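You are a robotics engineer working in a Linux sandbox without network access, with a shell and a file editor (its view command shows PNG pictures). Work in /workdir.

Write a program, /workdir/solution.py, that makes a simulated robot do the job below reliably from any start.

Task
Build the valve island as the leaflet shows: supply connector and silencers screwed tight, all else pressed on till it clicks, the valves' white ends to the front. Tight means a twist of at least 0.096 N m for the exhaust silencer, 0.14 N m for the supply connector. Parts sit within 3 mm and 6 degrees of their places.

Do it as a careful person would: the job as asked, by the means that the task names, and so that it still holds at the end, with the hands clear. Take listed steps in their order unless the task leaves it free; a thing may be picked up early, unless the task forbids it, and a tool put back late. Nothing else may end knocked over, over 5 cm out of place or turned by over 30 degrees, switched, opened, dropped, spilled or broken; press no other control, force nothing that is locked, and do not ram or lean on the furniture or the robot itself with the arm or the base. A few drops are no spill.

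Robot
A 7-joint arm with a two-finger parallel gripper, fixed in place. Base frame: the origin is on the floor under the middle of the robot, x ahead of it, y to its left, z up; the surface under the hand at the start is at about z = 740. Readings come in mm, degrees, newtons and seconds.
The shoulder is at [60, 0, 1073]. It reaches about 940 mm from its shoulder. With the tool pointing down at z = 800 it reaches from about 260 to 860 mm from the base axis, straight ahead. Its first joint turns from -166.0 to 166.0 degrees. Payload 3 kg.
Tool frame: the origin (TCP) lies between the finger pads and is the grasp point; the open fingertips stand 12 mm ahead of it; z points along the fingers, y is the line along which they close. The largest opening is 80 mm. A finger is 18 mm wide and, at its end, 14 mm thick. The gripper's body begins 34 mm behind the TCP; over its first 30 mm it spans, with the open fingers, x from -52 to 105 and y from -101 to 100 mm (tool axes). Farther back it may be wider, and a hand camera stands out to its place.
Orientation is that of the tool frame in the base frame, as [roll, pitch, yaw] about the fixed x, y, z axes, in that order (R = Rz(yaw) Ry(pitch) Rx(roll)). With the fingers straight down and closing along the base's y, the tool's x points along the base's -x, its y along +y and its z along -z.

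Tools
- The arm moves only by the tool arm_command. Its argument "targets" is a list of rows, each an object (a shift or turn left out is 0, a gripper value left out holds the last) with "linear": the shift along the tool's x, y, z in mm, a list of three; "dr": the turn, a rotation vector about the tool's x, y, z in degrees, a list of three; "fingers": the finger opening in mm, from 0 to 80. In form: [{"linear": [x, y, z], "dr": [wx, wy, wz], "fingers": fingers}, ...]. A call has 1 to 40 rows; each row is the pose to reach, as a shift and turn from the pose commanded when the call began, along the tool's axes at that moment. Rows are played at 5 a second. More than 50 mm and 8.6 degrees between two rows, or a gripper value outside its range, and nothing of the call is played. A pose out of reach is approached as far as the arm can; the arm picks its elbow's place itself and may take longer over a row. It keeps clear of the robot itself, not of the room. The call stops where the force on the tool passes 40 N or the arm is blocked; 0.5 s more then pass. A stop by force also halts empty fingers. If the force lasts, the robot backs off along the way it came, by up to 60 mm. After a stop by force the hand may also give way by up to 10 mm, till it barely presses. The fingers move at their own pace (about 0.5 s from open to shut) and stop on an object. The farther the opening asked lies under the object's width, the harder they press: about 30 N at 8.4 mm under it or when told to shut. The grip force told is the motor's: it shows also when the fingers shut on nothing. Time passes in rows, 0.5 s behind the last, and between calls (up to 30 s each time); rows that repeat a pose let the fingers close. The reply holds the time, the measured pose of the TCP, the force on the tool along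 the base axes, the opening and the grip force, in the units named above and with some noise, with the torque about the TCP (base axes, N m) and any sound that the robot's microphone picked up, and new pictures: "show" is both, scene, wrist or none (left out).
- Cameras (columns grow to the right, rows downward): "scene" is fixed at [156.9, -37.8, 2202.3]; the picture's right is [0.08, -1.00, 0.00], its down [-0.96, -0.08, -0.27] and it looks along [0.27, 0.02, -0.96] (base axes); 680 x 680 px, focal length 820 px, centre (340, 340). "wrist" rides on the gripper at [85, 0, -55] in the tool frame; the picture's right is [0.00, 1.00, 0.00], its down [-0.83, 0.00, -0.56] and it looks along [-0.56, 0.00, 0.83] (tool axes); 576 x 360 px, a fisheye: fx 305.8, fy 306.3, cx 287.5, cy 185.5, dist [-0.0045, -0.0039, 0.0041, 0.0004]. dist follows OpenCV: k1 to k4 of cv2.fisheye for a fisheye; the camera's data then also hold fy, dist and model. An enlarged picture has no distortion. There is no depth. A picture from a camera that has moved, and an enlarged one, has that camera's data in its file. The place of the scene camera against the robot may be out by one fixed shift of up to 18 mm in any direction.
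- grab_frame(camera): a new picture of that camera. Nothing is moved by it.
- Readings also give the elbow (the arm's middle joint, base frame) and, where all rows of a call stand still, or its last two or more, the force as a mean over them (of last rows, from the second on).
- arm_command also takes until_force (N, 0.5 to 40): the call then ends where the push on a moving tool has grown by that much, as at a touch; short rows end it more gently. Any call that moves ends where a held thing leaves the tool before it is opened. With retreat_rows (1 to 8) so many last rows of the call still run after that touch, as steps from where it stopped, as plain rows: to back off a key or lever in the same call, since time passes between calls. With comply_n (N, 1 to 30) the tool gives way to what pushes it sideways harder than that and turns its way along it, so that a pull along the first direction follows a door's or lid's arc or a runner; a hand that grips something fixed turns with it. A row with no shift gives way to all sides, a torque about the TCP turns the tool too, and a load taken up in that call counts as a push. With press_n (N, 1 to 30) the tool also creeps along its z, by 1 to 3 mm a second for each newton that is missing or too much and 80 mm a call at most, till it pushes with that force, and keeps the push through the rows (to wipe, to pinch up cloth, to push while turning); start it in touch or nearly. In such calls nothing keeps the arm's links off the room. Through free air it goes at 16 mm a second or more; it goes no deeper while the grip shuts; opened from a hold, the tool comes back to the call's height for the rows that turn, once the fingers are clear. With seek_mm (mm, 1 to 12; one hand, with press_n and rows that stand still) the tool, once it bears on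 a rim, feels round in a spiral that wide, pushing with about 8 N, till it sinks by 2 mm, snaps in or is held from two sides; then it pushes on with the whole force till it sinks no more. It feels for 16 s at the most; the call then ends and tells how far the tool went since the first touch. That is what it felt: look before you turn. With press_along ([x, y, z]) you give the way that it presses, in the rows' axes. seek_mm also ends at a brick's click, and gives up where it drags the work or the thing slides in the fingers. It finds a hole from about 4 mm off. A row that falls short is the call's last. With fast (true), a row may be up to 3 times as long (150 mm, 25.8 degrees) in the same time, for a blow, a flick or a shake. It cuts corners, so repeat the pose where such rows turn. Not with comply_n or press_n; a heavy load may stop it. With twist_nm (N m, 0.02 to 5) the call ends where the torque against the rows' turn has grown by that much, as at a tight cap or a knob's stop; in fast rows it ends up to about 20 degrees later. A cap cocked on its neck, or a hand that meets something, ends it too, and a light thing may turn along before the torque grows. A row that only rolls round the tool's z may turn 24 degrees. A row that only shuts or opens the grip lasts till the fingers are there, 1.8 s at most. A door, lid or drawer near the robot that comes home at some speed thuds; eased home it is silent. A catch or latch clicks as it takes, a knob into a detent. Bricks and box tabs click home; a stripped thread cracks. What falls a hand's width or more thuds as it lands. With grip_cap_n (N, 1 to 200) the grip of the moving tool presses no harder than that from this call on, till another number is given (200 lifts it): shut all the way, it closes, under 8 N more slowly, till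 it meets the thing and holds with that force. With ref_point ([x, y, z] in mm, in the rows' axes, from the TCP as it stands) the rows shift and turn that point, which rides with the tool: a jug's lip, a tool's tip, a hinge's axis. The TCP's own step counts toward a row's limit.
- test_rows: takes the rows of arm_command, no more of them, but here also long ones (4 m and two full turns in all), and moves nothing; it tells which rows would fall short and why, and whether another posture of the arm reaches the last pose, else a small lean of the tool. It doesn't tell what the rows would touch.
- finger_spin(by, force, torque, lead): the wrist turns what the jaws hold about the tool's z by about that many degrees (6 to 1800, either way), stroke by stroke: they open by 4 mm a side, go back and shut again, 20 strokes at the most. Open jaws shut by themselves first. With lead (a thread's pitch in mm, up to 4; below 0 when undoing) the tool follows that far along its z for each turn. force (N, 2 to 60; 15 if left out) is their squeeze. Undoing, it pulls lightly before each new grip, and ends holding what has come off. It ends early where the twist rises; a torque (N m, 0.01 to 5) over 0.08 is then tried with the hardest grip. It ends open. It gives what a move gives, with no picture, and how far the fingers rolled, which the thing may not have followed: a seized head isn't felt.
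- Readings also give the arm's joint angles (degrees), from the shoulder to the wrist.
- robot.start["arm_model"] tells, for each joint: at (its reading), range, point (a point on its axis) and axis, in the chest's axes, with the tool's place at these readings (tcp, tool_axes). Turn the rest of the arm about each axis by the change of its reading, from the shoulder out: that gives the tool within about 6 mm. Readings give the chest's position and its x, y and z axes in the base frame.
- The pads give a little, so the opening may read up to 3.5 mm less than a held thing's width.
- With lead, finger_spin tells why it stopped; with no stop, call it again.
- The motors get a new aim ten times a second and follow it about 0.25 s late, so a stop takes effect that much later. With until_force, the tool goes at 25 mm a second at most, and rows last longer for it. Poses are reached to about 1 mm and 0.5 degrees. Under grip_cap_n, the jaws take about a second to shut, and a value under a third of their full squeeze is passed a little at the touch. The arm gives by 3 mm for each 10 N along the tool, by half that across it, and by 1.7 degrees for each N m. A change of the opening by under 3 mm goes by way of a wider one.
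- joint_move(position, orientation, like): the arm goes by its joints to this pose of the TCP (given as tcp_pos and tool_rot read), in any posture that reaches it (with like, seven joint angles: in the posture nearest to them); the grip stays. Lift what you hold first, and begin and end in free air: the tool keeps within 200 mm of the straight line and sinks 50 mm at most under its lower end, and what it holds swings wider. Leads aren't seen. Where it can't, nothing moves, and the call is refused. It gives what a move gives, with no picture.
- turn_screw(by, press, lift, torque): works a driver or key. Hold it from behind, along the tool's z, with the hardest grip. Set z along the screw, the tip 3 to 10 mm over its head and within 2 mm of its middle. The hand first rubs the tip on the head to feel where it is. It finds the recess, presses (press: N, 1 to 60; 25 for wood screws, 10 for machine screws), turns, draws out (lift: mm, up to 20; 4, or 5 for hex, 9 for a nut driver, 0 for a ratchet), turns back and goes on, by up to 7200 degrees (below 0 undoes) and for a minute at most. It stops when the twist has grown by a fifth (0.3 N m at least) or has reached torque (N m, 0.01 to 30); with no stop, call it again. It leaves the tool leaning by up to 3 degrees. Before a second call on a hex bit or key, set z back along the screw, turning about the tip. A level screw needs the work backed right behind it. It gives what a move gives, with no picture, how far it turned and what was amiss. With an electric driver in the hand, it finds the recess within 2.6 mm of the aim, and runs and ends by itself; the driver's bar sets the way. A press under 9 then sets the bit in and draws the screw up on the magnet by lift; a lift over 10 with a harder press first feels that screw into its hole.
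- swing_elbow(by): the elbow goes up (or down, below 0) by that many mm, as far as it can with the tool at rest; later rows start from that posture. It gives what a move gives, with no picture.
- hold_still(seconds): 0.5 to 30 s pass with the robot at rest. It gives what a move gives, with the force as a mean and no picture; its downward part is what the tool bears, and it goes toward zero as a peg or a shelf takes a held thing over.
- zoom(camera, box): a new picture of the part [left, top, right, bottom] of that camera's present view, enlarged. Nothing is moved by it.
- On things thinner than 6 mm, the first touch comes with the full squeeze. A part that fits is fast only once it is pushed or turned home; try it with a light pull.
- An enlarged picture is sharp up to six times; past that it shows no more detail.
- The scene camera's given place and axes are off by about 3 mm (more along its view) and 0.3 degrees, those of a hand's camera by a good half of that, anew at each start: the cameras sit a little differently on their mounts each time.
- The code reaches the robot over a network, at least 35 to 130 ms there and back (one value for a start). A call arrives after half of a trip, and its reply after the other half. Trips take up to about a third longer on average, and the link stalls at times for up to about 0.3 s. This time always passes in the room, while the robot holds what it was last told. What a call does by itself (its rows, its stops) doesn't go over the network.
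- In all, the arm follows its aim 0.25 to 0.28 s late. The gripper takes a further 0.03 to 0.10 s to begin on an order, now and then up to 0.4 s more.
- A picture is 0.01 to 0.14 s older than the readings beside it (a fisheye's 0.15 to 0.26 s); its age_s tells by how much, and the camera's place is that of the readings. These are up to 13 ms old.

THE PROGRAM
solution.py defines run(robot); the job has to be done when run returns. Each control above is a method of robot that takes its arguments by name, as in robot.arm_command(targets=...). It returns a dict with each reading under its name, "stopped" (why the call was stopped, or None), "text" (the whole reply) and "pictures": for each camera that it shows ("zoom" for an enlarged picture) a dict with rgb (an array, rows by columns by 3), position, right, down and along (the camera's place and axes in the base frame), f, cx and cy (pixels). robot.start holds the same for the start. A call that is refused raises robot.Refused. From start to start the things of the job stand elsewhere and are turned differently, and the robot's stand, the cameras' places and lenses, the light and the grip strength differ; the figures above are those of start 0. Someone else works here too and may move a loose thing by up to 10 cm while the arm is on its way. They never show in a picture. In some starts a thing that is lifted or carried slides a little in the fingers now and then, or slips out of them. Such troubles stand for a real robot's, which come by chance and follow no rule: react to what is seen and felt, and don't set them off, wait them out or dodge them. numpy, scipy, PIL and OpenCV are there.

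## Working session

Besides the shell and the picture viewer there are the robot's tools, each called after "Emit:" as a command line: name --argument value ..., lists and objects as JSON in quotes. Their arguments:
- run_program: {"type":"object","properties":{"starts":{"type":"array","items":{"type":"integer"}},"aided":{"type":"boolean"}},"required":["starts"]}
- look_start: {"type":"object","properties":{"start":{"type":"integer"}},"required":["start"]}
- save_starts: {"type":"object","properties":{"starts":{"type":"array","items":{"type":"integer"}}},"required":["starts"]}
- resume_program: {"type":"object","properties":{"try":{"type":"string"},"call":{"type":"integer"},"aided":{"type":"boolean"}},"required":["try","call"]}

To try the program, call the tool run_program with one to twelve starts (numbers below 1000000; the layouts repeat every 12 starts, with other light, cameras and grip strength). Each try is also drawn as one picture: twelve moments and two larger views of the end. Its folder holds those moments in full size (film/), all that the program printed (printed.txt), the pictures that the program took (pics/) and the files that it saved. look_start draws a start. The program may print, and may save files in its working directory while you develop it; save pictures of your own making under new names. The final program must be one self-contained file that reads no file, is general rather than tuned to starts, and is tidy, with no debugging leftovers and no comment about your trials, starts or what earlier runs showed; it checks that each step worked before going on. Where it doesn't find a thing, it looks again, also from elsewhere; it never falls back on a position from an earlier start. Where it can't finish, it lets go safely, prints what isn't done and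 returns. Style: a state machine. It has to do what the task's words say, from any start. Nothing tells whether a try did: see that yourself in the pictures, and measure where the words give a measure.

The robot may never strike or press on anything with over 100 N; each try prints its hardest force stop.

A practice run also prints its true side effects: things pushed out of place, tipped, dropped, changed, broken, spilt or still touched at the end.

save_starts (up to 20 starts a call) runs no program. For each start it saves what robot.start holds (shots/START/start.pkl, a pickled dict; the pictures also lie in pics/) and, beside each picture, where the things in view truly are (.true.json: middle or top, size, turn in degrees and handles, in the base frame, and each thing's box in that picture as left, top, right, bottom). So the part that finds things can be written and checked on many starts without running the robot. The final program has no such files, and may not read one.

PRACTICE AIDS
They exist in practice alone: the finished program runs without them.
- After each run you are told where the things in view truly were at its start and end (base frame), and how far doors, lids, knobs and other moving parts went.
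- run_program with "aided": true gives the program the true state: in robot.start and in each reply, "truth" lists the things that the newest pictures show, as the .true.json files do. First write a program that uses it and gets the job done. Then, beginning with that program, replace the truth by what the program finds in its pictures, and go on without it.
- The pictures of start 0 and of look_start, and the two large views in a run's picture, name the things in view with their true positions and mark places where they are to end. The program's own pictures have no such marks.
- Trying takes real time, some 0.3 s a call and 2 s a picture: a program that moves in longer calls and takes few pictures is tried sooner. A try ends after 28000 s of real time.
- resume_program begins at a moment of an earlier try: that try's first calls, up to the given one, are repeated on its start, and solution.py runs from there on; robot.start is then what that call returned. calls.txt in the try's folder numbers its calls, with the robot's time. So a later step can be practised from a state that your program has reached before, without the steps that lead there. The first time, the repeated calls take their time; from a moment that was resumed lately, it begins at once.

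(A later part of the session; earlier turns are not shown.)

```bash
cd /workdir; cat dev/src/45_room.py dev/src/50_arm.py dev/src/60_plan.py
```

```text
# ---------------------------------------------------------------- what stands on the table

class Box:
    def __init__(self, pose, *spans):
        spans = np.array(spans, float)
        self.pose, self.half = pose @ shift(*spans.mean(1)), np.ptp(spans, axis=1) / 2

    @property
    def corners(self):
        return moved(self.pose, list(itertools.product(*zip(-self.half, self.half))))

    def crossed(self, a, b):
        """Whether the straight line between the two points passes through the box."""
        a, b = moved(inv(self.pose), [a, b])
        shares = (np.array([-self.half, self.half]) - a) / np.where(abs(b - a) < 1e-6, 1e-6, b - a)
        return max(shares.min(0).max(), 0) < min(shares.max(0).min(), 1)


def bounds(thing):
    return Box(thing.pose, *zip(thing.kind.corners.min(0), thing.kind.corners.max(0)))


def clearance(boxes, others):
    """The least gap between two sets of boxes; below 0 where they overlap."""
    a, b = np.array([box.pose for box in boxes])[:, None], np.array([box.pose for box in others])[None]
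    axes_a, axes_b = np.broadcast_arrays(a[..., :3, :3].swapaxes(2, 3), b[..., :3, :3].swapaxes(2, 3))
    crossed = np.cross(axes_a[:, :, :, None], axes_b[:, :, None]).reshape(len(boxes), len(others), 9, 3)
    crossed = np.where(norm(crossed, axis=3, keepdims=True) > 0.01, unit(crossed), UP)
    axes = np.concatenate([axes_a, axes_b, crossed], 2)
    gaps = abs(axes @ (a - b)[..., :3, 3:])
    gaps -= abs(axes @ a[..., :3, :3]) @ np.array([box.half for box in boxes])[:, None, :, None]
    gaps -= abs(axes @ b[..., :3, :3]) @ np.array([box.half for box in others])[None, :, :, None]
    return float(gaps.max(2).min())


class Room:
    """The manifold, the leaflet, the trays and the parts, as last seen."""
    LEAFLET_WIDTH, LEAFLET_HEIGHT, LEAFLET_LEAN = 420.0, 300.0, 18.0
    TRAY_FLOOR = 5.0
    BEHIND, ASIDE = 450.0, 635.0    # the hand keeps within this much of the manifold: walls may stand beyond

    def __init__(self, manifold):
        self.manifold = manifold
        self.table = manifold[2, 3] - DECK
        self.top = Box(shift(z=self.table), (-2000, 2000), (-2000, 2000), (-50, -0.6))
        self.walls = [Box(manifold, (self.BEHIND, 900), (-900, 900), (-DECK, 900))]
        self.walls += [Box(manifold, (-900, 900), (side * self.ASIDE, side * 900), (-DECK, 900)) for side in (-1, 1)]
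        self.body = Box(manifold, (-57, 60), (-147, 147), (-DECK, 0))
        self.feet = Box(manifold, (-57, 60), (-166, 166), (-DECK, 7 - DECK))
        self.sockets = Box(manifold, (25, 55), (-81, 81), (0, 6))
        self.leaflet, self.trays = [], []
        self.loose, self.fitted = [], []

    def obstacles(self, near=None, but=None):
        """All as boxes, the table first; of the parts only those near a point, if one is given."""
        things = [bounds(thing) for thing in self.loose + self.fitted
                  if thing is not but and (near is None or norm(thing.centre - near) < 220)]
        return [self.top, self.body, self.feet, self.sockets] + self.walls + self.leaflet + self.trays + things

    def free_spots(self, thing):
        """Open places on the table within easy reach, the best first."""
        obstacles, spots = self.obstacles(but=thing)[1:], []
        for x, y in itertools.product(range(-240, 100, 20), range(-400, 401, 20)):
            spot = moved(self.manifold, [x, y, -DECK])
            out = norm((spot - SHOULDER)[:2])
            if 340 < out < 640:
                gap = clearance([Box(placed(self.manifold, spot), (-1, 1), (-1, 1), (0, 60))], obstacles)
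                if gap > 50:
                    edge = max(0, -x - 150) + max(0, abs(y) - 300)
                    spots.append((max(0, 110 - gap) + 0.3 * abs(out - 500) + 0.6 * edge
                                  + 0.08 * norm(spot - thing.centre), spot))
        spots.sort(key=lambda entry: entry[0])
        best = []
        for _, spot in spots:
            if all(norm(spot - other) > 80 for other in best):
                best.append(spot)
        return best

    def plan_view(self, views, images, height, cell):
        """The mean of the views' images as they fall on a level plane, on a grid in the manifold's frame."""
        grid = np.stack(np.meshgrid(np.arange(-400, 400, cell), np.arange(-650, 650, cell), height - DECK,
                                    indexing='ij'), -1)[:, :, 0]
        points = moved(self.manifold, grid)
        total = count = 0
        for view, image in zip(views, images):
            pixels = view.project(points)
            seen = view.shows(pixels) * sample(view.clear * (1 - view.cover([self.body.corners], 2)), pixels)
            total, count = total + seen * sample(image, pixels), count + seen
        return np.float32(total / np.maximum(count, 1)), grid

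    def find_leaflet(self, views):
        """Its foot is the nearest long straight line on the table behind the manifold."""
        edges = []
        for view in views:
            step = cv2.morphologyEx(np.log(view.level[..., 1] + 0.05), cv2.MORPH_GRADIENT, np.ones((3, 3)))
            patches = np.maximum(view.colour['slate'], view.colour['black'])
            patches = cv2.dilate(cv2.erode(patches, np.ones((5, 5))), np.ones((17, 17)))
            edges.append(np.float32((step > 0.07) & (patches < 0.5)))
        image, grid = self.plan_view(views, edges, 0, 2.0)
        middle, lines = (image.shape[1] / 2, image.shape[0] / 2), []
        for yaw in np.arange(-25, 25.1, 0.5):
            turned = cv2.warpAffine(image, cv2.getRotationMatrix2D(middle, -yaw, 1), image.shape[::-1])
            share = cv2.blur(turned, (int(self.LEAFLET_WIDTH / 2), 1), borderType=cv2.BORDER_CONSTANT)
            lines += [(share[row].max(), yaw, grid[row, share[row].argmax()]) for row in range(len(share))
                      if grid[row, 0, 0] > 70 and share[row].max() > 0.6]
        if not lines:
            return False
        nearest = min(foot[0] for _, _, foot in lines)
        _, yaw, foot = max((line for line in lines if line[2][0] < nearest + 6), key=lambda line: line[0])
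        pose = self.manifold @ turn(z=yaw) @ shift(*foot) @ turn(y=self.LEAFLET_LEAN)
        half = self.LEAFLET_WIDTH / 2 + 8
        self.leaflet = [Box(pose, (-5, 60), (-half, half), (0, self.LEAFLET_HEIGHT))]
        return True

    def find_trays(self, views):
        """The wide grey patch is the valves' shallow tray, any other a rack."""
        images = [view.colour['slate'] * (1 - view.cover([box.corners for box in self.leaflet])) for view in views]
        self.trays = []
        for height, shallow in ((8, True), (18, False)):
            image, grid = self.plan_view(views, images, height, 2.0)
            mask = cv2.morphologyEx(np.uint8(image > 0.4), cv2.MORPH_OPEN, np.ones((3, 3)))
            for contour in cv2.findContours(mask, cv2.RETR_EXTERNAL, cv2.CHAIN_APPROX_SIMPLE)[0]:
                corners = grid[contour[:, 0, 1], contour[:, 0, 0], :2]
                middle, size, yaw = cv2.minAreaRect(np.float32(corners))
                if not 80 < min(size) <= max(size) < 300 or (max(size) > 208) != shallow:
                    continue
                pose = self.manifold @ shift(*middle, -DECK) @ turn(z=yaw)
                x, y = np.array(size) / 2 + 1.5
                if shallow:
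                    self.trays += [Box(pose, xs, ys, (0, height)) for side in (-1, 1) for xs, ys in (
                        ((side * (x - 7), side * x), (-y, y)), ((-x, x), (side * (y - 7), side * y)))]
                self.trays.append(Box(pose, (-x, x), (-y, y), (0, self.TRAY_FLOOR if shallow else height)))

    def fixed_colours(self, view, colour):
        """The mask of what has this colour and is no loose part."""
        hulls = [box.corners for box in self.leaflet] + [bounds(thing).corners for thing in self.fitted]
        if colour in ('green', 'brown'):
            hulls += [Box(self.manifold, (-24, 24), (y - 9, y + 9), (0, 6 if colour == 'brown' else 0)).corners
                      for y in STATIONS]
        if colour == 'black':
            foot = np.array([[x, y, z] for x in (-57, 60) for y, z in ((146, 0), (146, -DECK), (166, 5 - DECK), (166, -DECK))])
            hulls += [self.sockets.corners] + [moved(self.manifold, foot * [1, side, 1]) for side in (-1, 1)]
        return view.cover(hulls, 2)

    def ground(self, point):
        """The height of the table at this place, or of the shallow tray's floor."""
        inside = any(box.half[2] < 3 and (abs(moved(inv(box.pose), point))[:2] < box.half[:2] - 15).all() for box in self.trays)
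        return self.table + self.TRAY_FLOOR * inside

    def on_manifold(self, thing):
        return self.body.crossed(thing.centre, thing.centre - 200 * UP)

    def credible(self, thing, others):
        """Whether the part was seen well enough, in a place that nothing else fills."""
        return (thing.score >= SURE and not self.body.crossed(thing.centre, thing.centre + UP)
                and all(norm(thing.centre - other.centre) > 11 for other in others))

    def find_parts(self, views, known=(), lost=None):
        """All loose parts that the views show, beyond those known. A smaller patch will do for a kind that is lost."""
        found = list(known)
        tried = []
        for kind in KINDS:
            patches = []
            for view in views:
                mask = np.uint8(view.colour[kind.colour] > 0.5) * view.clear * (1 - self.fixed_colours(view, kind.colour))
                if kind is COIL:
                    mask = cv2.morphologyEx(mask, cv2.MORPH_OPEN, np.ones((5, 5)))
                count, labels, stats, _ = cv2.connectedComponentsWithStats(mask)
                patches += [(view, np.argwhere(labels == k)[:, ::-1]) for k in range(1, count) if stats[k, 4] > 15]
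            for view, pixels in sorted(patches, key=lambda patch: -len(patch[1])):
                for _ in range(3):
                    explained = view.cover([bounds(thing).corners for thing in found], 3)
                    pixels = pixels[explained[pixels[:, 1], pixels[:, 0]] == 0]
                    if not len(pixels):
                        break
                    point = view.onto(pixels[norm(pixels - pixels.mean(0), axis=1).argmin()], self.table + 22)
                    area = len(pixels) / view.scale(point) ** 2
                    if not kind.patch[0] * (0.35 if kind is lost else 1) < area < kind.patch[1] or not self.in_reach(point) \
                            or any(kind is other and norm(point - spot) < 8 for other, spot in tried):
                        break
                    tried.append((kind, point))
                    showing = sorted((other for other in views if other.sees(point, 12)), key=lambda other: -other.scale(point))
                    thing = locate(showing[:3], kind, point, self.ground(point)) if showing else None
                    if not thing or not self.credible(thing, found + self.fitted):
                        break
                    found.append(thing)
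        return found[len(known):]

    def update(self, views, sure=None, lost=None):
        """Takes in new pictures: drops the parts that they plainly don't show, and adds those that are new."""
        def gone(thing):
            if sure and norm(thing.centre - sure.centre) < 11:
                return True
            around = self.obstacles(thing.centre, thing)[1:]
            showing = [view for view in views if view.sees(thing.centre, 25)
                       and not any(box.crossed(thing.centre, view.eye) for box in around)]
            return bool(showing) and max(likeness([view], thing) for view in showing) < 0.3

        self.loose = [thing for thing in self.loose if not gone(thing)] + ([sure] if sure else [])
        self.loose += self.find_parts(views, self.loose, lost)

    @staticmethod
    def in_reach(point):
        return 200 < norm((point - SHOULDER)[:2]) < 930

# ---------------------------------------------------------------- the arm

SHOULDER = np.array([60.0, 0.0, 1073.0])
UPPER_ARM, FOREARM, REACH = 326.6, 392.8, 708.0
ROLL_MIDDLE, ROLL_SPAN = 45.0, 150.0     # headings that the last joint allows, against the arm's bearing


def roll(tool):
    """The tool's heading against the arm's bearing, in the last joint's range."""
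    return wrap(split(tool)[1] - bearing(tool[:3, 3] - SHOULDER), ROLL_MIDDLE)


def wrist(tool):
    """Where the wrist stands from the shoulder, along the tool and across it."""
    flange = tool[:3, 3] - 207 * tool[:3, 2] - SHOULDER
    along = flange @ tool[:3, 2]
    return along, norm(flange - along * tool[:3, 2]) - 88


def reach(tool):
    return math.hypot(*wrist(tool))


def wrist_bend(tool):
    """The sixth joint's angle, roughly."""
    span = reach(tool)
    forearm = np.clip((span ** 2 + FOREARM ** 2 - UPPER_ARM ** 2) / (2 * span * FOREARM), -1, 1)
    return bearing(wrist(tool)) - math.degrees(math.acos(forearm)) - 12.1


def drawn_in(tool, by):
    """The same attitude, nearer to the robot."""
    return shift(*-by * unit((tool[:3, 3] - SHOULDER) * [1, 1, 0])) @ tool


def hand(tool, opening):
    """The fingers, the gripper's body, the camera and the wrist as boxes."""
    boxes = []
    for side in (-1, 1):
        knuckle = tool @ shift(0, side * (opening / 2 + 14.3), -4)
        boxes += [Box(knuckle, (-9, 9), (0, -side * 14.3), (0, 16)),
                  Box(knuckle @ turn(x=side * 30), (-11, 11), (0, -side * 13), (-30, 0))]
    return boxes + [Box(tool, *spans) for spans in (
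        ((-23, 23), (-103, 103), (-100, -34)), ((-54, 110), (-22, 22), (-100, -48)),
        ((-33, 33), (-103, 103), (-100, -64)), ((-55, 55), (-55, 55), (-270, -100)))]


def between(start, end, step=45.0, twist=8.0):
    """Poses along the straight line, rolling the way round that the last joint allows."""
    (slant0, heading0), (slant1, _) = split(start), split(end)
    spin = roll(end) - roll(start) + wrap(bearing(end[:3, 3] - SHOULDER) - bearing(start[:3, 3] - SHOULDER))
    if norm(rotvec(inv(start) @ end)) < 25:
        spin = wrap(spin)
    way = end[:3, 3] - start[:3, 3]
    count = max(1, math.ceil(max(norm(way) / step, math.hypot(spin, norm(slant1 - slant0)) * 1.05 / twist)))
    if norm(slant1 - slant0) > 5:
        count = max(count, math.ceil((abs(spin) + norm(slant1 - slant0)) / twist))
    return [shift(*start[:3, 3] + way * t) @ turn(*slant0 + (slant1 - slant0) * t) @ turn(z=heading0 + spin * t) @ DOWN
            for t in np.arange(1, count + 1) / count]


class Arm:
    """Keeps the latest readings and turns poses in the base frame into rows."""

    def __init__(self, robot):
        self.robot = robot
        self.heard = ''
        self.pops = []          # where the tool was when a part was heard to come loose
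        self.note(robot.start)

    def note(self, reply):
        self.pose = shift(*reply['tcp_pos'])
        self.pose[:3, :3] = Rotation.from_euler('xyz', reply['tool_rot'], degrees=True).as_matrix()
        self.gap = reply['finger_gap']
        self.force = np.array(reply.get('mean force', reply['wrist_force']), float)
< truncated lines 283-307 >
...  poses += between(poses[-1], stop, 300, 30)
        return 'would fall short' not in self.listen(self.robot.test_rows(targets=self.rows(poses[1:41])))

    def play(self, poses, fingers=None, **options):
        """Runs through the poses; False if the arm was stopped on the way."""
        while poses:
            count = 1
            while count < min(len(poses), 40) and norm(rotvec(inv(self.pose) @ poses[count])) < 165:
                count += 1
            self.note(self.robot.arm_command(targets=self.rows(poses[:count], fingers), **options))
            if self.stopped:
                return False
            poses = poses[count:]
            if poses:
                poses = between(self.pose, poses[0])[:-1] + poses
        return True

    def move(self, pose, step=45.0, fingers=None, **options):
        return self.play(between(self.pose, pose, step) + [pose], fingers, **options)

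    def grip(self, opening, rows=2, **options):
        self.note(self.robot.arm_command(targets=[dict(fingers=float(np.clip(opening, 0, 80)))] * rows, **options))

    @property
    def twisted(self):
        """Whether the elbow has wandered far from its place over the line to the hand."""
        return max(abs(self.joints[0] - bearing(self.point - SHOULDER)), abs(self.joints[2])) > 65

    def untwist(self):
        angles = Rotation.from_matrix(self.pose[:3, :3]).as_euler('xyz', degrees=True)
        like = [bearing(self.point - SHOULDER), 0, 0, 120, 0, 60, -roll(self.pose)]
        self.note(self.robot.joint_move(position=self.point.tolist(), orientation=angles.tolist(), like=like))



# ---------------------------------------------------------------- planning

ON_A_SIDE = [turn(x=90), turn(x=-90), turn(y=90), turn(y=-90)]


@dataclass
class Grip:
    cost: float
    hold: np.ndarray        # the tool in the part's frame
    width: float            # of the part between the pads
    skew: float             # by how much more it stands out, if it is taken askew
    opening: float = 0.0


@dataclass
class Plan:
    """How a part is taken and where it goes: to its seat, or to a free spot for a new grip."""
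    cost: float
    grip: Grip
    goal: np.ndarray        # the part's pose at the end
    release: float
    seated: bool


def stance(tool, width, spares, obstacles, least):
    """What it costs to stand there with the fingers open round this width, and the best opening for it."""
    span, turned, bend = reach(tool), roll(tool), wrist_bend(tool)
    found = math.inf, width
    if span < REACH and abs(turned - ROLL_MIDDLE) < ROLL_SPAN and bend > -15:
        cost = 0.2 * (max(0, span - 680) + max(0, -bend)) + 0.01 * abs(turned - 20) + 0.06 * angle(tool[:3, 2], -UP)
        for spare in spares:
            gap = clearance(hand(tool, width + spare), obstacles)
            if gap >= least:
                found = min(found, (cost + max(0, 6 - min(gap, spare / 2)), width + spare))
            if gap > spare / 2 or gap < -12:
                break
    return found


def grips(thing, awkward):
    """The ways to grip a part as it lies; the awkward ones are off its middle or askew."""
    kind, upright = thing.kind, thing.tilt < 35
    up = thing.pose[2, :3]
    asides = (-4.5, 0, 4.5) if awkward else (0,)
    skews = (-26, -13, 0, 13, 26) if awkward and (kind.boxy or 35 < thing.tilt < 145) else (0,)
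    offs, lifts = ((-20, -14, -8, -4, 0, 4), (0, 4, 8)) if awkward else ((-8, -4, 0, 4), (0, 3, 6))
    places = list(itertools.product((0, 3, 6), (0,)) if upright else itertools.product(offs, lifts))
    floor = thing.lowest - thing.pose[2, 3]
    for headings, width, breadth in kind.faces:
        if not kind.boxy and 35 < thing.tilt < 145:
            headings, breadth = (bearing(up), bearing(-up)), 0
        face = np.array([[u, 0, z] for u in np.linspace(-breadth, breadth, breadth + 1) for z in np.arange(*kind.flank)])
        for heading, lean in itertools.product(headings, range(-180, 180, 10)):
            attitude = turn(z=heading) @ DOWN @ turn(y=lean)
            if abs(up @ attitude[:3, 1]) > 0.45 or angle(attitude[:3, 2], -up) > (42 if upright else 62):
                continue
            rise = unit(up - attitude[:3, 1] * (up @ attitude[:3, 1]))
            for (off, lift), aside in itertools.product(places, asides):
                height = kind.grip + off if thing.tilt < 145 else off + 8
                tips = 12 * abs(up @ attitude[:3, 2]) + 9 * abs(up @ attitude[:3, 0])
                lift += 0 if upright else max(0, floor + 1.2 + tips - height * up[2])
                hold = placed(attitude, height * UP + lift * rise + aside * np.cross(rise, attitude[:3, 1]))
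                touch = moved(inv(hold) @ turn(z=heading), face)[:, ::2]
                touch = touch[(abs(touch[:, 0]) <= 8.5) & (touch[:, 1] >= -7.5) & (touch[:, 1] <= 11.5)]
                extent = norm(np.ptp(touch, axis=0)) if len(touch) else 0
                cost = 0.3 * abs(off) + 0.5 * max(0, 14 - extent) + 0.03 * abs(lean) + 0.4 * abs(aside)
                for skew in skews if extent >= 7 else ():
                    if not skew or width < 30:
                        slope = math.radians(abs(skew))
                        wider = width / math.cos(slope) + (18 + 2 * abs(aside)) * math.tan(slope) - width
                        about = shift(*kind.centre) @ turn(*up * skew) @ shift(*-kind.centre)
                        yield Grip(cost + 0.3 * abs(skew), about @ hold, width, wider)


def end_grips(thing):
    """The ways to grip a lying part by its two ends, which only serve to get it out of a corner."""
    for way, lean, aside, lift in itertools.product((1, -1), range(-45, 46, 15), (-4.5, 0, 4.5), (0, 3)):
        closing = way * thing.pose[:3, 2]
        tool = tool_at((0, 0, 0), bearing(closing) - 90)
        tool = swing(tool[:3, 1], closing) @ tool
        point = thing.centre + aside * tool[:3, 0]
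        tool = tool @ turn(y=lean)
        point[2] = max(point[2], thing.lowest + 1.2 + 12 * abs(tool[2, 2]) + 9 * abs(tool[2, 0])) + lift
        if abs(closing[2]) < 0.3:
            yield Grip(3 + 0.4 * (abs(aside) + lift), inv(thing.pose) @ placed(tool, point), thing.kind.height, 0)


def seatings(room, thing, seat, picks):
    """The plans that bring the part straight to its seat. What is screwed must be held on the tool's axis."""
    kind, around = thing.kind, room.obstacles(seat[:3, 3], thing)
    fit = [grip for grip in picks if not grip.skew and angle(grip.hold[:3, 2], -UP) < (1 if kind.twist else 31)
           and not (kind.twist and norm(grip.hold[:2, 3]) > 0.5) and thing.tilt < 35]
    for grip in fit[:80]:
        spins = range(0, 360, kind.symmetry) if kind.boxy else np.arange(-90, 91, 30) - split(grip.hold)[1]
        for goal in (seat @ turn(z=spin) for spin in spins):
            strain, release = stance(goal @ grip.hold, grip.width, (12, 8, 5.5, 1.7), around, 0.5)
            yield Plan(grip.cost + strain + 0.1 * angle(grip.hold[:3, 2], -UP), grip, goal, release, True)


def rightings(room, thing):
    """The grips of a lying part in which it can be stood on the table."""
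    return [grip for grip in grips(thing, False) if abs(grip.hold[2, 1]) < 0.1 and angle(grip.hold[:3, 2], -UP) < 62
            and clearance(hand(shift(z=room.table) @ grip.hold, 60), [room.top]) > 1.5]


def relays(room, thing, picks, rests):
    """The plans that set the part down on a free spot in one of these attitudes.

    A part laid on its side may be let go just over the table, and lies so that it can be righted."""
    spots = room.free_spots(thing)[:2]
    for rest in rests:
        rest = shift(z=-Thing(thing.kind, rest).lowest) @ rest
        lying = rest[2, 2] < 0.5
        fit = [(grip, max(0, 2 - clearance(hand(shift(z=room.table) @ rest @ grip.hold, 60), [room.top])))
               for grip in picks if abs((rest @ grip.hold)[2, 1]) < 0.1 and angle((rest @ grip.hold)[:3, 2], -UP) < 62]
        fit = [(grip, hover) for grip, hover in fit if hover < (12 if lying else 0.5)][:40]
        onward = rightings(room, Thing(thing.kind, rest)) if fit and lying else []
        for spot, yaw in itertools.product(spots if fit else (), range(-180, 180, 30)):
            around, goal = room.obstacles(spot, thing), placed(room.manifold, spot) @ turn(z=yaw) @ rest
            later = min([40 * lying] + [stance(goal @ grip.hold, grip.width, (16,), around, 1.5)[0] for grip in onward])
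            for grip, hover in fit:
                end = shift(z=hover) @ goal
                strain, release = stance(end @ grip.hold, grip.width + grip.skew, (16,), around, 1.5)
                cost = grip.cost + strain + later + 0.5 * hover + 0.01 * abs(yaw) * thing.kind.boxy
                yield Plan(cost, grip, end, release, False)


def cheapest(options, count, limit=math.inf):
    return sorted((option for option in options if option.cost < limit), key=lambda option: option.cost)[:count]


def open_grips(room, thing, candidates, missed):
    """Those of the grips that the hand can get to, the best first; one like a pick that failed counts as worse."""
    around, picks = room.obstacles(thing.centre, thing), list(candidates)
    for grip in picks:
        tool = thing.pose @ grip.hold
        strain, grip.opening = stance(tool, grip.width + grip.skew, (16, 11, 7), around, 1.5)
        grip.cost += strain + 5 * sum(norm((tool - other)[:3, 3]) < 25 and norm((tool - other)[:3, :3]) < 0.4 for other in missed)
    return cheapest(picks, 1000)


def plans(room, thing, seat, missed=()):
    """Ways to get the part on, the best first: to its seat, else upright to a free spot, else there at all."""
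    for awkward in (False, True):
        picks = open_grips(room, thing, grips(thing, awkward), missed)
        yield from cheapest(seatings(room, thing, seat, picks), 12, 30)
        yield from cheapest(relays(room, thing, picks, [turn()]), 40, 60)
    if thing.tilt > 35:
        picks = cheapest(picks + open_grips(room, thing, end_grips(thing), missed), 1000)
        yield from cheapest(relays(room, thing, picks, ON_A_SIDE), 40)


def drag_stroke(room, thing):
    """How shut fingers can draw the part by its top toward open ground: their first pose and their way, or None."""
    around = room.obstacles(thing.centre, thing)
    beside = [box for box in around if box.corners[:, 2].max() > thing.lowest + 3]
    top = thing.centre + UP * (thing.centre[2] - thing.lowest)
    ways = []
    for heading in range(0, 360, 15):
        way = moved(turn(z=heading), [45, 0, 0])
        gaps = [clearance([bounds(Thing(thing.kind, shift(*way * far) @ thing.pose))], beside) for far in (0, 0.3, 0.6, 1, 2)]
        if min(gaps[:4]) > min(gaps[0], 1) - 3:
            too_far = max(0, norm((top + way - SHOULDER)[:2]) - 680)
            ways.append((min(gaps[3], 25) + 0.5 * min(gaps[4], 25) - 0.3 * too_far, heading, way))
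    best = math.inf, None
    for gain, heading, way in sorted(ways, key=lambda entry: -entry[0])[:8]:
        for side, lean, x, y in itertools.product(range(0, 360, 45), (0, -20, 20), (0, 6), (-6, 0, 6)):
            start = tool_at(top + moved(turn(z=heading), [x, y, 0]), heading + side, lean) @ shift(z=-12)
            start = shift(z=9 * abs(start[2, 0])) @ start
            cost = 0.3 * (x + abs(y)) - gain
            cost += max(stance(shift(*way * far - 2 * UP) @ start, 0, (0,), around, 1)[0] for far in (0, 0.5, 1))
            if cost < best[0]:
                best = cost, (start, way)
    return best[1]


def aimed(point, heading, slope, distance, off=0.0):
    """The tool's pose that sets the camera so far from the point, looking down on it at this angle from the plumb.

    The point then lies by off degrees toward the top of the picture."""
    tool = tool_at((0, 0, 0), heading, 34.2 - slope - off)
    ray = moved(turn(z=heading) @ turn(y=-slope), -UP)
    return placed(tool, point - distance * ray - (tool @ MOUNT)[:3, 3])


def sights(room, thing, distance):
    """The poses from which the hand camera can look at the part, each with its cost and the camera's place."""
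    point = thing.centre
    around = room.obstacles(point, thing)
    for heading, (slope, off) in itertools.product(range(-90, 181, 30), ((12, 12), (24, 10), (36, 0), (50, -5))):
        tool = aimed(point, bearing(point - SHOULDER) + heading, slope, distance, off)
        if reach(tool) < REACH - 5 and wrist_bend(tool) > -15 and abs(roll(tool) - ROLL_MIDDLE) < ROLL_SPAN \
                and clearance(hand(tool, 80), around) > 20:
            eye = (tool @ MOUNT)[:3, 3]
            hidden = np.mean([any(box.crossed(point + UP * rise, eye) for box in around[1:]) for rise in (-6, 4, 12)])
            yield 10 * hidden + abs(heading) / 60 + abs(slope - 26) / 12, tool, eye


def viewpoints(room, thing, distance=195.0):
    """Two poses from which the hand camera sees the part well, from different sides."""
    pairs = [(a[0] + b[0] + 0.3 * max(0, 24 - angle(a[2] - thing.centre, b[2] - thing.centre)), a[1], b[1])
             for a, b in itertools.combinations(sights(room, thing, distance), 2)]
    if not pairs:
        return viewpoints(room, thing, distance + 40) if distance < 350 else []
    return min(pairs, key=lambda pair: pair[0])[1:]


def facing(room, thing):
    """A pose from which the hand camera sees the part's mark, or None."""
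    point, normal = thing.mark
    options = [(cost, tool) for cost, tool, eye in sights(room, thing, 195.0) if angle(eye - point, normal) < 60]
    return min(options, key=lambda option: option[0])[1] if options else None


def route(room, start, end, opening, held=None):
    """Stops on a clear way: up, across and down, drawn in toward the robot where the leaflet asks for it.

    A part is carried no higher than it needs to be."""
    obstacles, found = room.obstacles(), None
    ways = [(115, 0), (150, 0), (115, 60), (150, 60), (150, 130), (200, 130), (260, 180)]
    if held:
        hang = max(15, *(pose[2, 3] - Thing(held.kind, pose @ held.pose).lowest for pose in (start, end)))
        ways = [(hang + 28, 0)] * int(norm((end - start)[:2, 3]) < 120) + [(hang + 62, 0)] + ways
    for cruise, back in ways:
        first, last = (shift(*way_out(pose) * max(0, room.table + cruise - pose[2, 3])) @ pose for pose in (start, end))
        stops = [first] + [drawn_in(pose, back) if back and reach(pose) > 480 else pose for pose in (first, last)] + [last]
        while max(map(reach, stops)) > REACH + 4:
            stops = [drawn_in(pose, 5) if reach(pose) > REACH + 4 else pose for pose in stops]
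        poses = [pose for a, b in zip(stops, stops[1:]) for pose in between(a, b, 30, 10)]
        gap = min(clearance(hand(pose, opening) + ([bounds(Thing(held.kind, pose @ held.pose))] if held else []), obstacles)
                  for pose in poses)
        if found is None or gap > found[0] + 1:
            found = gap, stops + [end]
        if gap > 10:
            break
    return found[1]
```

```bash
cd /workdir; sed -n 70,105p dev/src/50_arm.py; sed -n 1,260p dev/src/80_job.py
```

```text
        self.note(robot.start)

    def note(self, reply):
        self.pose = shift(*reply['tcp_pos'])
        self.pose[:3, :3] = Rotation.from_euler('xyz', reply['tool_rot'], degrees=True).as_matrix()
        self.gap = reply['finger_gap']
        self.force = np.array(reply.get('mean force', reply['wrist_force']), float)
        self.joints = reply['joint angles']
        self.stopped = reply['stopped'] or ''
        return self.listen(reply)

    def listen(self, reply):
        sounds = str(reply.get('heard', ''))
        self.heard += sounds
        if 'pop' in sounds:
            self.pops.append(self.point)
        return reply

    @property
    def point(self):
        return self.pose[:3, 3].copy()

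    def rows(self, poses, fingers=None):
        steps = [inv(self.pose) @ pose for pose in poses]
        grip = {} if fingers is None else {'fingers': float(np.clip(fingers, 0, 80))}
        return [dict(linear=step[:3, 3].tolist(), dr=rotvec(step).tolist(), **grip) for step in steps]

    def reaches(self, stops):
        """Whether the arm can go through these poses, one after the other."""
        poses = [self.pose]
        for stop in stops:
            poses += between(poses[-1], stop, 300, 30)
        return 'would fall short' not in self.listen(self.robot.test_rows(targets=self.rows(poses[1:41])))

    def play(self, poses, fingers=None, **options):
        """Runs through the poses; False if the arm was stopped on the way."""


# ---------------------------------------------------------------- the job

THREAD = 1.5    # the ports' pitch


@dataclass
class Step:
    kind: Kind
    place: str
    foot: tuple             # where the part's foot ends, in the manifold's frame
    done: bool = False
    tries: int = 0
    thing: Thing = None     # the part that was put there


def leaflet_steps():
    steps = [Step(CONNECTOR, 'the supply port', (0, 122, -10)),
             Step(SILENCER, 'the rear exhaust port', (30, -122, -9)),
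             Step(SILENCER, 'the front exhaust port', (-28, -122, -9))]
    for kind, stations, x, z in ((COVER, [3], 0, 0), (SINGLE, [2, 4], 0, 0), (DOUBLE, [1, 5], 0, 0),
                                 (COIL, [1, 2, 4, 5], 40, 0), (FITTING, [1, 2, 4, 5], -41, -10)):
        steps += [Step(kind, f'station {n}', (x, STATIONS[n - 1], z)) for n in stations]
    return steps


class Job:
    """The state machine. Each state is a method that returns the next one."""
    TRIES = 20          # picks and searches that one step may take

    def __init__(self, robot):
        self.robot, self.arm = robot, Arm(robot)
        self.steps = leaflet_steps()
        self.mount, self.table_colour, self.room = MOUNT, None, None
        self.survey_views, self.close_views, self.surveys = [], [], 0
        self.step = self.thing = self.plan = self.held = None
        self.missed = []    # the tool's poses in the picks that failed
        self.balks = 0      # how often the held part could not be brought where it should go
        self.inspections = 0

    def run(self):
        state, faults = self.find_manifold, 0
        while state and faults < 12:
            try:
                state = state()
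            except Exception as fault:
                print(f'The state {state.__name__} failed: {fault!r}')
                faults += 1
                state = self.give_up if faults > 9 else self.recover if self.step else self.find_manifold
        missing = [f'{step.kind.name} on {step.place}' for step in self.steps if not step.done]
        print('Not done: ' + ', '.join(missing) if missing else 'The valve island is built.')

    # -- looking and moving

    def look(self, point=None, radius=1000.0):
        """An enlarged picture of what lies round the point, or the widest one."""
        point = moved(self.arm.pose @ MOUNT, 200 * UP) if point is None else point
        reply = self.arm.listen(self.robot.zoom(camera='wrist', box=zoom_box(self.arm.pose, point, radius)))
        view = View(reply['pictures']['zoom'], self.arm.pose, self.arm.gap, self.mount)
        return view if self.table_colour is None else view.develop(self.table_colour)

    def travel(self, pose, opening=None):
        """Goes to a pose by a clear way; False if the arm was stopped."""
        poses = [self.arm.pose]
        for stop in route(self.room, self.arm.pose, pose, max(self.arm.gap, opening or 0), self.held):
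            if norm(stop - poses[-1]) > 0.01:
                poses += between(poses[-1], stop, 30 if self.held else 45)
        return self.arm.play(poses[1:] + [pose], opening)

    def overlook(self, point, heading, slope, distance):
        """A wide picture from high up."""
        pose = aimed(point, heading, slope, distance)
        while reach(pose) > REACH - 10 or clearance(hand(pose, 80), self.room.obstacles()) < 25 and reach(pose) > 400:
            pose = drawn_in(pose, 10)
        self.travel(pose, 80)
        return self.look()

    def lower(self, pose, heights, force):
        """Comes down toward a pose in steps, each making good the last one's miss; False at a touch."""
        return all(self.arm.move(shift(*way_out(pose) * height) @ pose, 5, until_force=force) for height in heights)

    def rise(self, by, **options):
        return self.arm.move(shift(*way_out(self.arm.pose) * by) @ self.arm.pose, 12, **options)

    def release(self):
        """Takes the load off, opens the fingers and draws them off the part."""
        if self.arm.force[2] > 2:
            self.rise(0.2 * self.arm.force[2])
        self.arm.grip(self.plan.release, 3)
        self.held = None
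        self.rise(35)

    @property
    def seat(self):
        return self.room.manifold @ shift(*self.step.foot)

    @property
    def gripping(self):
        return -4.5 < self.arm.gap - self.plan.grip.width < 5 + self.plan.grip.skew

    @property
    def in_hand(self):
        return Thing(self.held.kind, self.arm.pose @ self.held.pose)

    @property
    def short(self):
        """How far the held part still stands over its goal."""
        return self.in_hand.pose[2, 3] - self.plan.goal[2, 3]

    # -- getting to know the table

    def find_manifold(self):
        scene, table = self.robot.start['pictures']['scene'], 740.0
        middle = scene['position'] + scene['along'] * (table - scene['position'][2]) / scene['along'][2]
        for side, out in itertools.product((0, 20, -20, 40, -40, 60, -60), (440, 330)):
            heading = bearing(middle - SHOULDER) + side
            self.arm.move(tool_at(moved(shift(*SHOULDER) @ turn(z=heading), [out, 0, -40]), heading, 10), fingers=80)
            manifold = spot_manifold(self.look(), table + DECK)
            if manifold is not None:
                self.room = Room(manifold)
                return self.survey
        print('The manifold was not found.')
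        return None

    def survey(self):
        """Wide pictures of the whole table, each time from other places."""
        manifold, variant = self.room.manifold, self.surveys % 3
        across = np.array([-390, -130, 130, 390] if variant == 0 else [-480, -240, 0, 240, 480])
        rows = [((-130, 19, 330), (110, 29, 360)), ((-230, 12, 330), (50, 14, 330)), ((-170, 22, 360), (170, 26, 380))][variant]
        heading = bearing(manifold[:3, 0]) + (0, 35, -35)[variant]
        self.survey_views = [self.overlook(moved(manifold, [x, y * way, -20]), heading, slope, distance)
                             for (x, slope, distance), way in zip(rows, (1, -1)) for y in across]
        self.surveys += 1
        if self.table_colour is not None:
            return self.take_stock
        self.table_colour = np.median([view.rgb[100:300].reshape(-1, 3) for view in self.survey_views[:4]], (0, 1))
        self.room.find_leaflet([view.develop(self.table_colour) for view in self.survey_views])
        return self.calibrate

    def calibrate(self):
        """Measures the manifold's pose and the camera's mount: by sight from all sides, the height by a light touch."""
        manifold, views = self.room.manifold, []
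        for side, heading, slope in ((-70, 0, 14), (0, 75, 34), (70, 0, 14), (0, 0, 49), (0, -75, 34)):
            pose = aimed(moved(manifold, [0, side, 0]), bearing(manifold[:3, 0]) + heading, slope, 200)
            if clearance(hand(pose, 80), self.room.obstacles()) > 15:
                self.travel(pose, 80)
                views.append(self.look(manifold[:3, 3], 95))
        views += [view for view in self.survey_views if view.sees(manifold[:3, 3])]
        self.mount, manifold, miss = calibrate(views, manifold)
        if miss > 0.7:
            self.table_colour = None
            return self.find_manifold if self.surveys < 3 else None
        touch = tool_at(moved(manifold, [-5, 97, 12]), bearing(manifold[:3, 0]))
        self.travel(shift(z=25) @ touch, 0)
        if not self.lower(touch, (7,), 3) or not self.arm.move(shift(z=-7) @ touch, 0.7, until_force=3):
            self.arm.play([self.arm.pose] * 5, press_n=3)
            height = self.arm.point[2] - 12
            if abs(height - manifold[2, 3]) < 5:
                self.mount, manifold, _ = calibrate(views, shift(z=height - manifold[2, 3]) @ manifold, felt=True)
        self.rise(30)
        self.room = Room(manifold)
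        for view in self.survey_views:
            view.remount(self.mount)
        return self.take_stock

    def take_stock(self):
        room, views = self.room, self.survey_views
        if not room.leaflet and not room.find_leaflet(views) and self.surveys < 3:
            return self.survey
        room.find_trays(views)
        room.update(views, lost=self.step and self.step.kind)
        self.survey_views = []
        return self.next_step

    # -- one part

    def next_step(self):
        arm, room = self.arm, self.room
        while arm.pops:
            point = arm.pops.pop()
            for step in self.steps:
                if step.thing and not step.kind.twist and norm((step.thing.centre - point)[:2]) < 62:
                    step.done = False
        self.step = next((step for step in self.steps if not step.done and step.tries < self.TRIES), None)
        if not self.step:
            return self.inspect
        if arm.twisted:
            heading = bearing(room.manifold[:3, 3] - SHOULDER)
            if self.travel(tool_at(moved(shift(*SHOULDER) @ turn(z=heading), [420, 0, -60]), heading)):
                arm.untwist()
        self.step.tries += 1
        if self.step.thing:
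            return self.feel_top
        things = [thing for thing in room.loose if thing.kind is self.step.kind]
        if not things:
            self.step.tries += 2
            return self.survey
        self.thing = min(things, key=lambda thing: norm(thing.centre - self.seat[:3, 3])
                         + (-1000 if room.on_manifold(thing) else 400 * thing.failures))
        return self.examine

    def examine(self):
        """Looks at the part closely from two sides, and at what stands round it."""
        room, old = self.room, self.thing
        self.close_views = []
        for pose in viewpoints(room, old):
            self.travel(pose, 80)
            self.close_views.append(self.look(old.centre, 65))
        room.loose.remove(old)
        if not self.close_views:
            return self.next_step
        self.thing = locate(self.close_views, old.kind, old.centre, room.ground(old.centre))
        if min(likeness([view], self.thing) for view in self.close_views) < 0.25 \
                or not room.credible(self.thing, room.fitted):
            self.thing = old
            return self.search
        self.thing.failures = old.failures
        room.update(self.close_views, self.thing)
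        return self.read_mark if self.thing.kind.mark else self.choose_grip

    def read_mark(self):
        """Tells which way up the part is. One that may have fallen over is looked at from its sides too."""
        thing, views = self.thing, list(self.close_views)
        for twin in thing.twins if self.step.tries > 1 or thing.tilt > 35 else ():
            contrasts = [mark_contrast(views, other) for other in thing.twins]
            if contrasts.count(None) > 1 and max(contrast or 0 for contrast in contrasts) < MARKED \
                    and mark_contrast(views, twin) is None:
                self.room.loose.remove(thing)
                pose = facing(self.room, twin)
                self.room.loose.append(thing)
                if pose is not None and self.travel(pose, 80):
                    views.append(self.look(thing.centre, 65))
        thing.pose = right_way_up(views, thing).pose
        return self.choose_grip

    def search(self):
        """Looks round the place where a part was lost, then from other sides, then over the whole table."""
        room, kind = self.room, self.step.kind
        point = self.thing.centre * [1, 1, 0] + UP * room.table
        wanted = sum(step.kind is kind and not step.thing for step in self.steps)
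        for sides, slope, distance in (((-40, 40), 20, 300), ((0, 100), 6, 260)):
            views = [self.overlook(point, bearing(point - SHOULDER) + side, slope, distance) for side in sides]
            room.update(views, lost=kind)
            if sum(thing.kind is kind for thing in room.loose) >= wanted:
                return self.next_step
        self.step.tries += 2
        return self.survey

    def choose_grip(self):
        for self.plan in plans(self.room, self.thing, self.seat, self.missed):
            tools = self.thing.pose @ self.plan.grip.hold, self.plan.goal @ self.plan.grip.hold
            if self.arm.reaches([shift(z=rise) @ tool for tool in tools for rise in (40, 0, 40)]):
                return self.pick
        self.thing.failures += 1
        return self.drag if self.thing.failures > 1 else self.next_step

    def drag(self):
        """Draws a part that cannot be gripped where it lies out into the open."""
        arm, stroke = self.arm, drag_stroke(self.room, self.thing)
```

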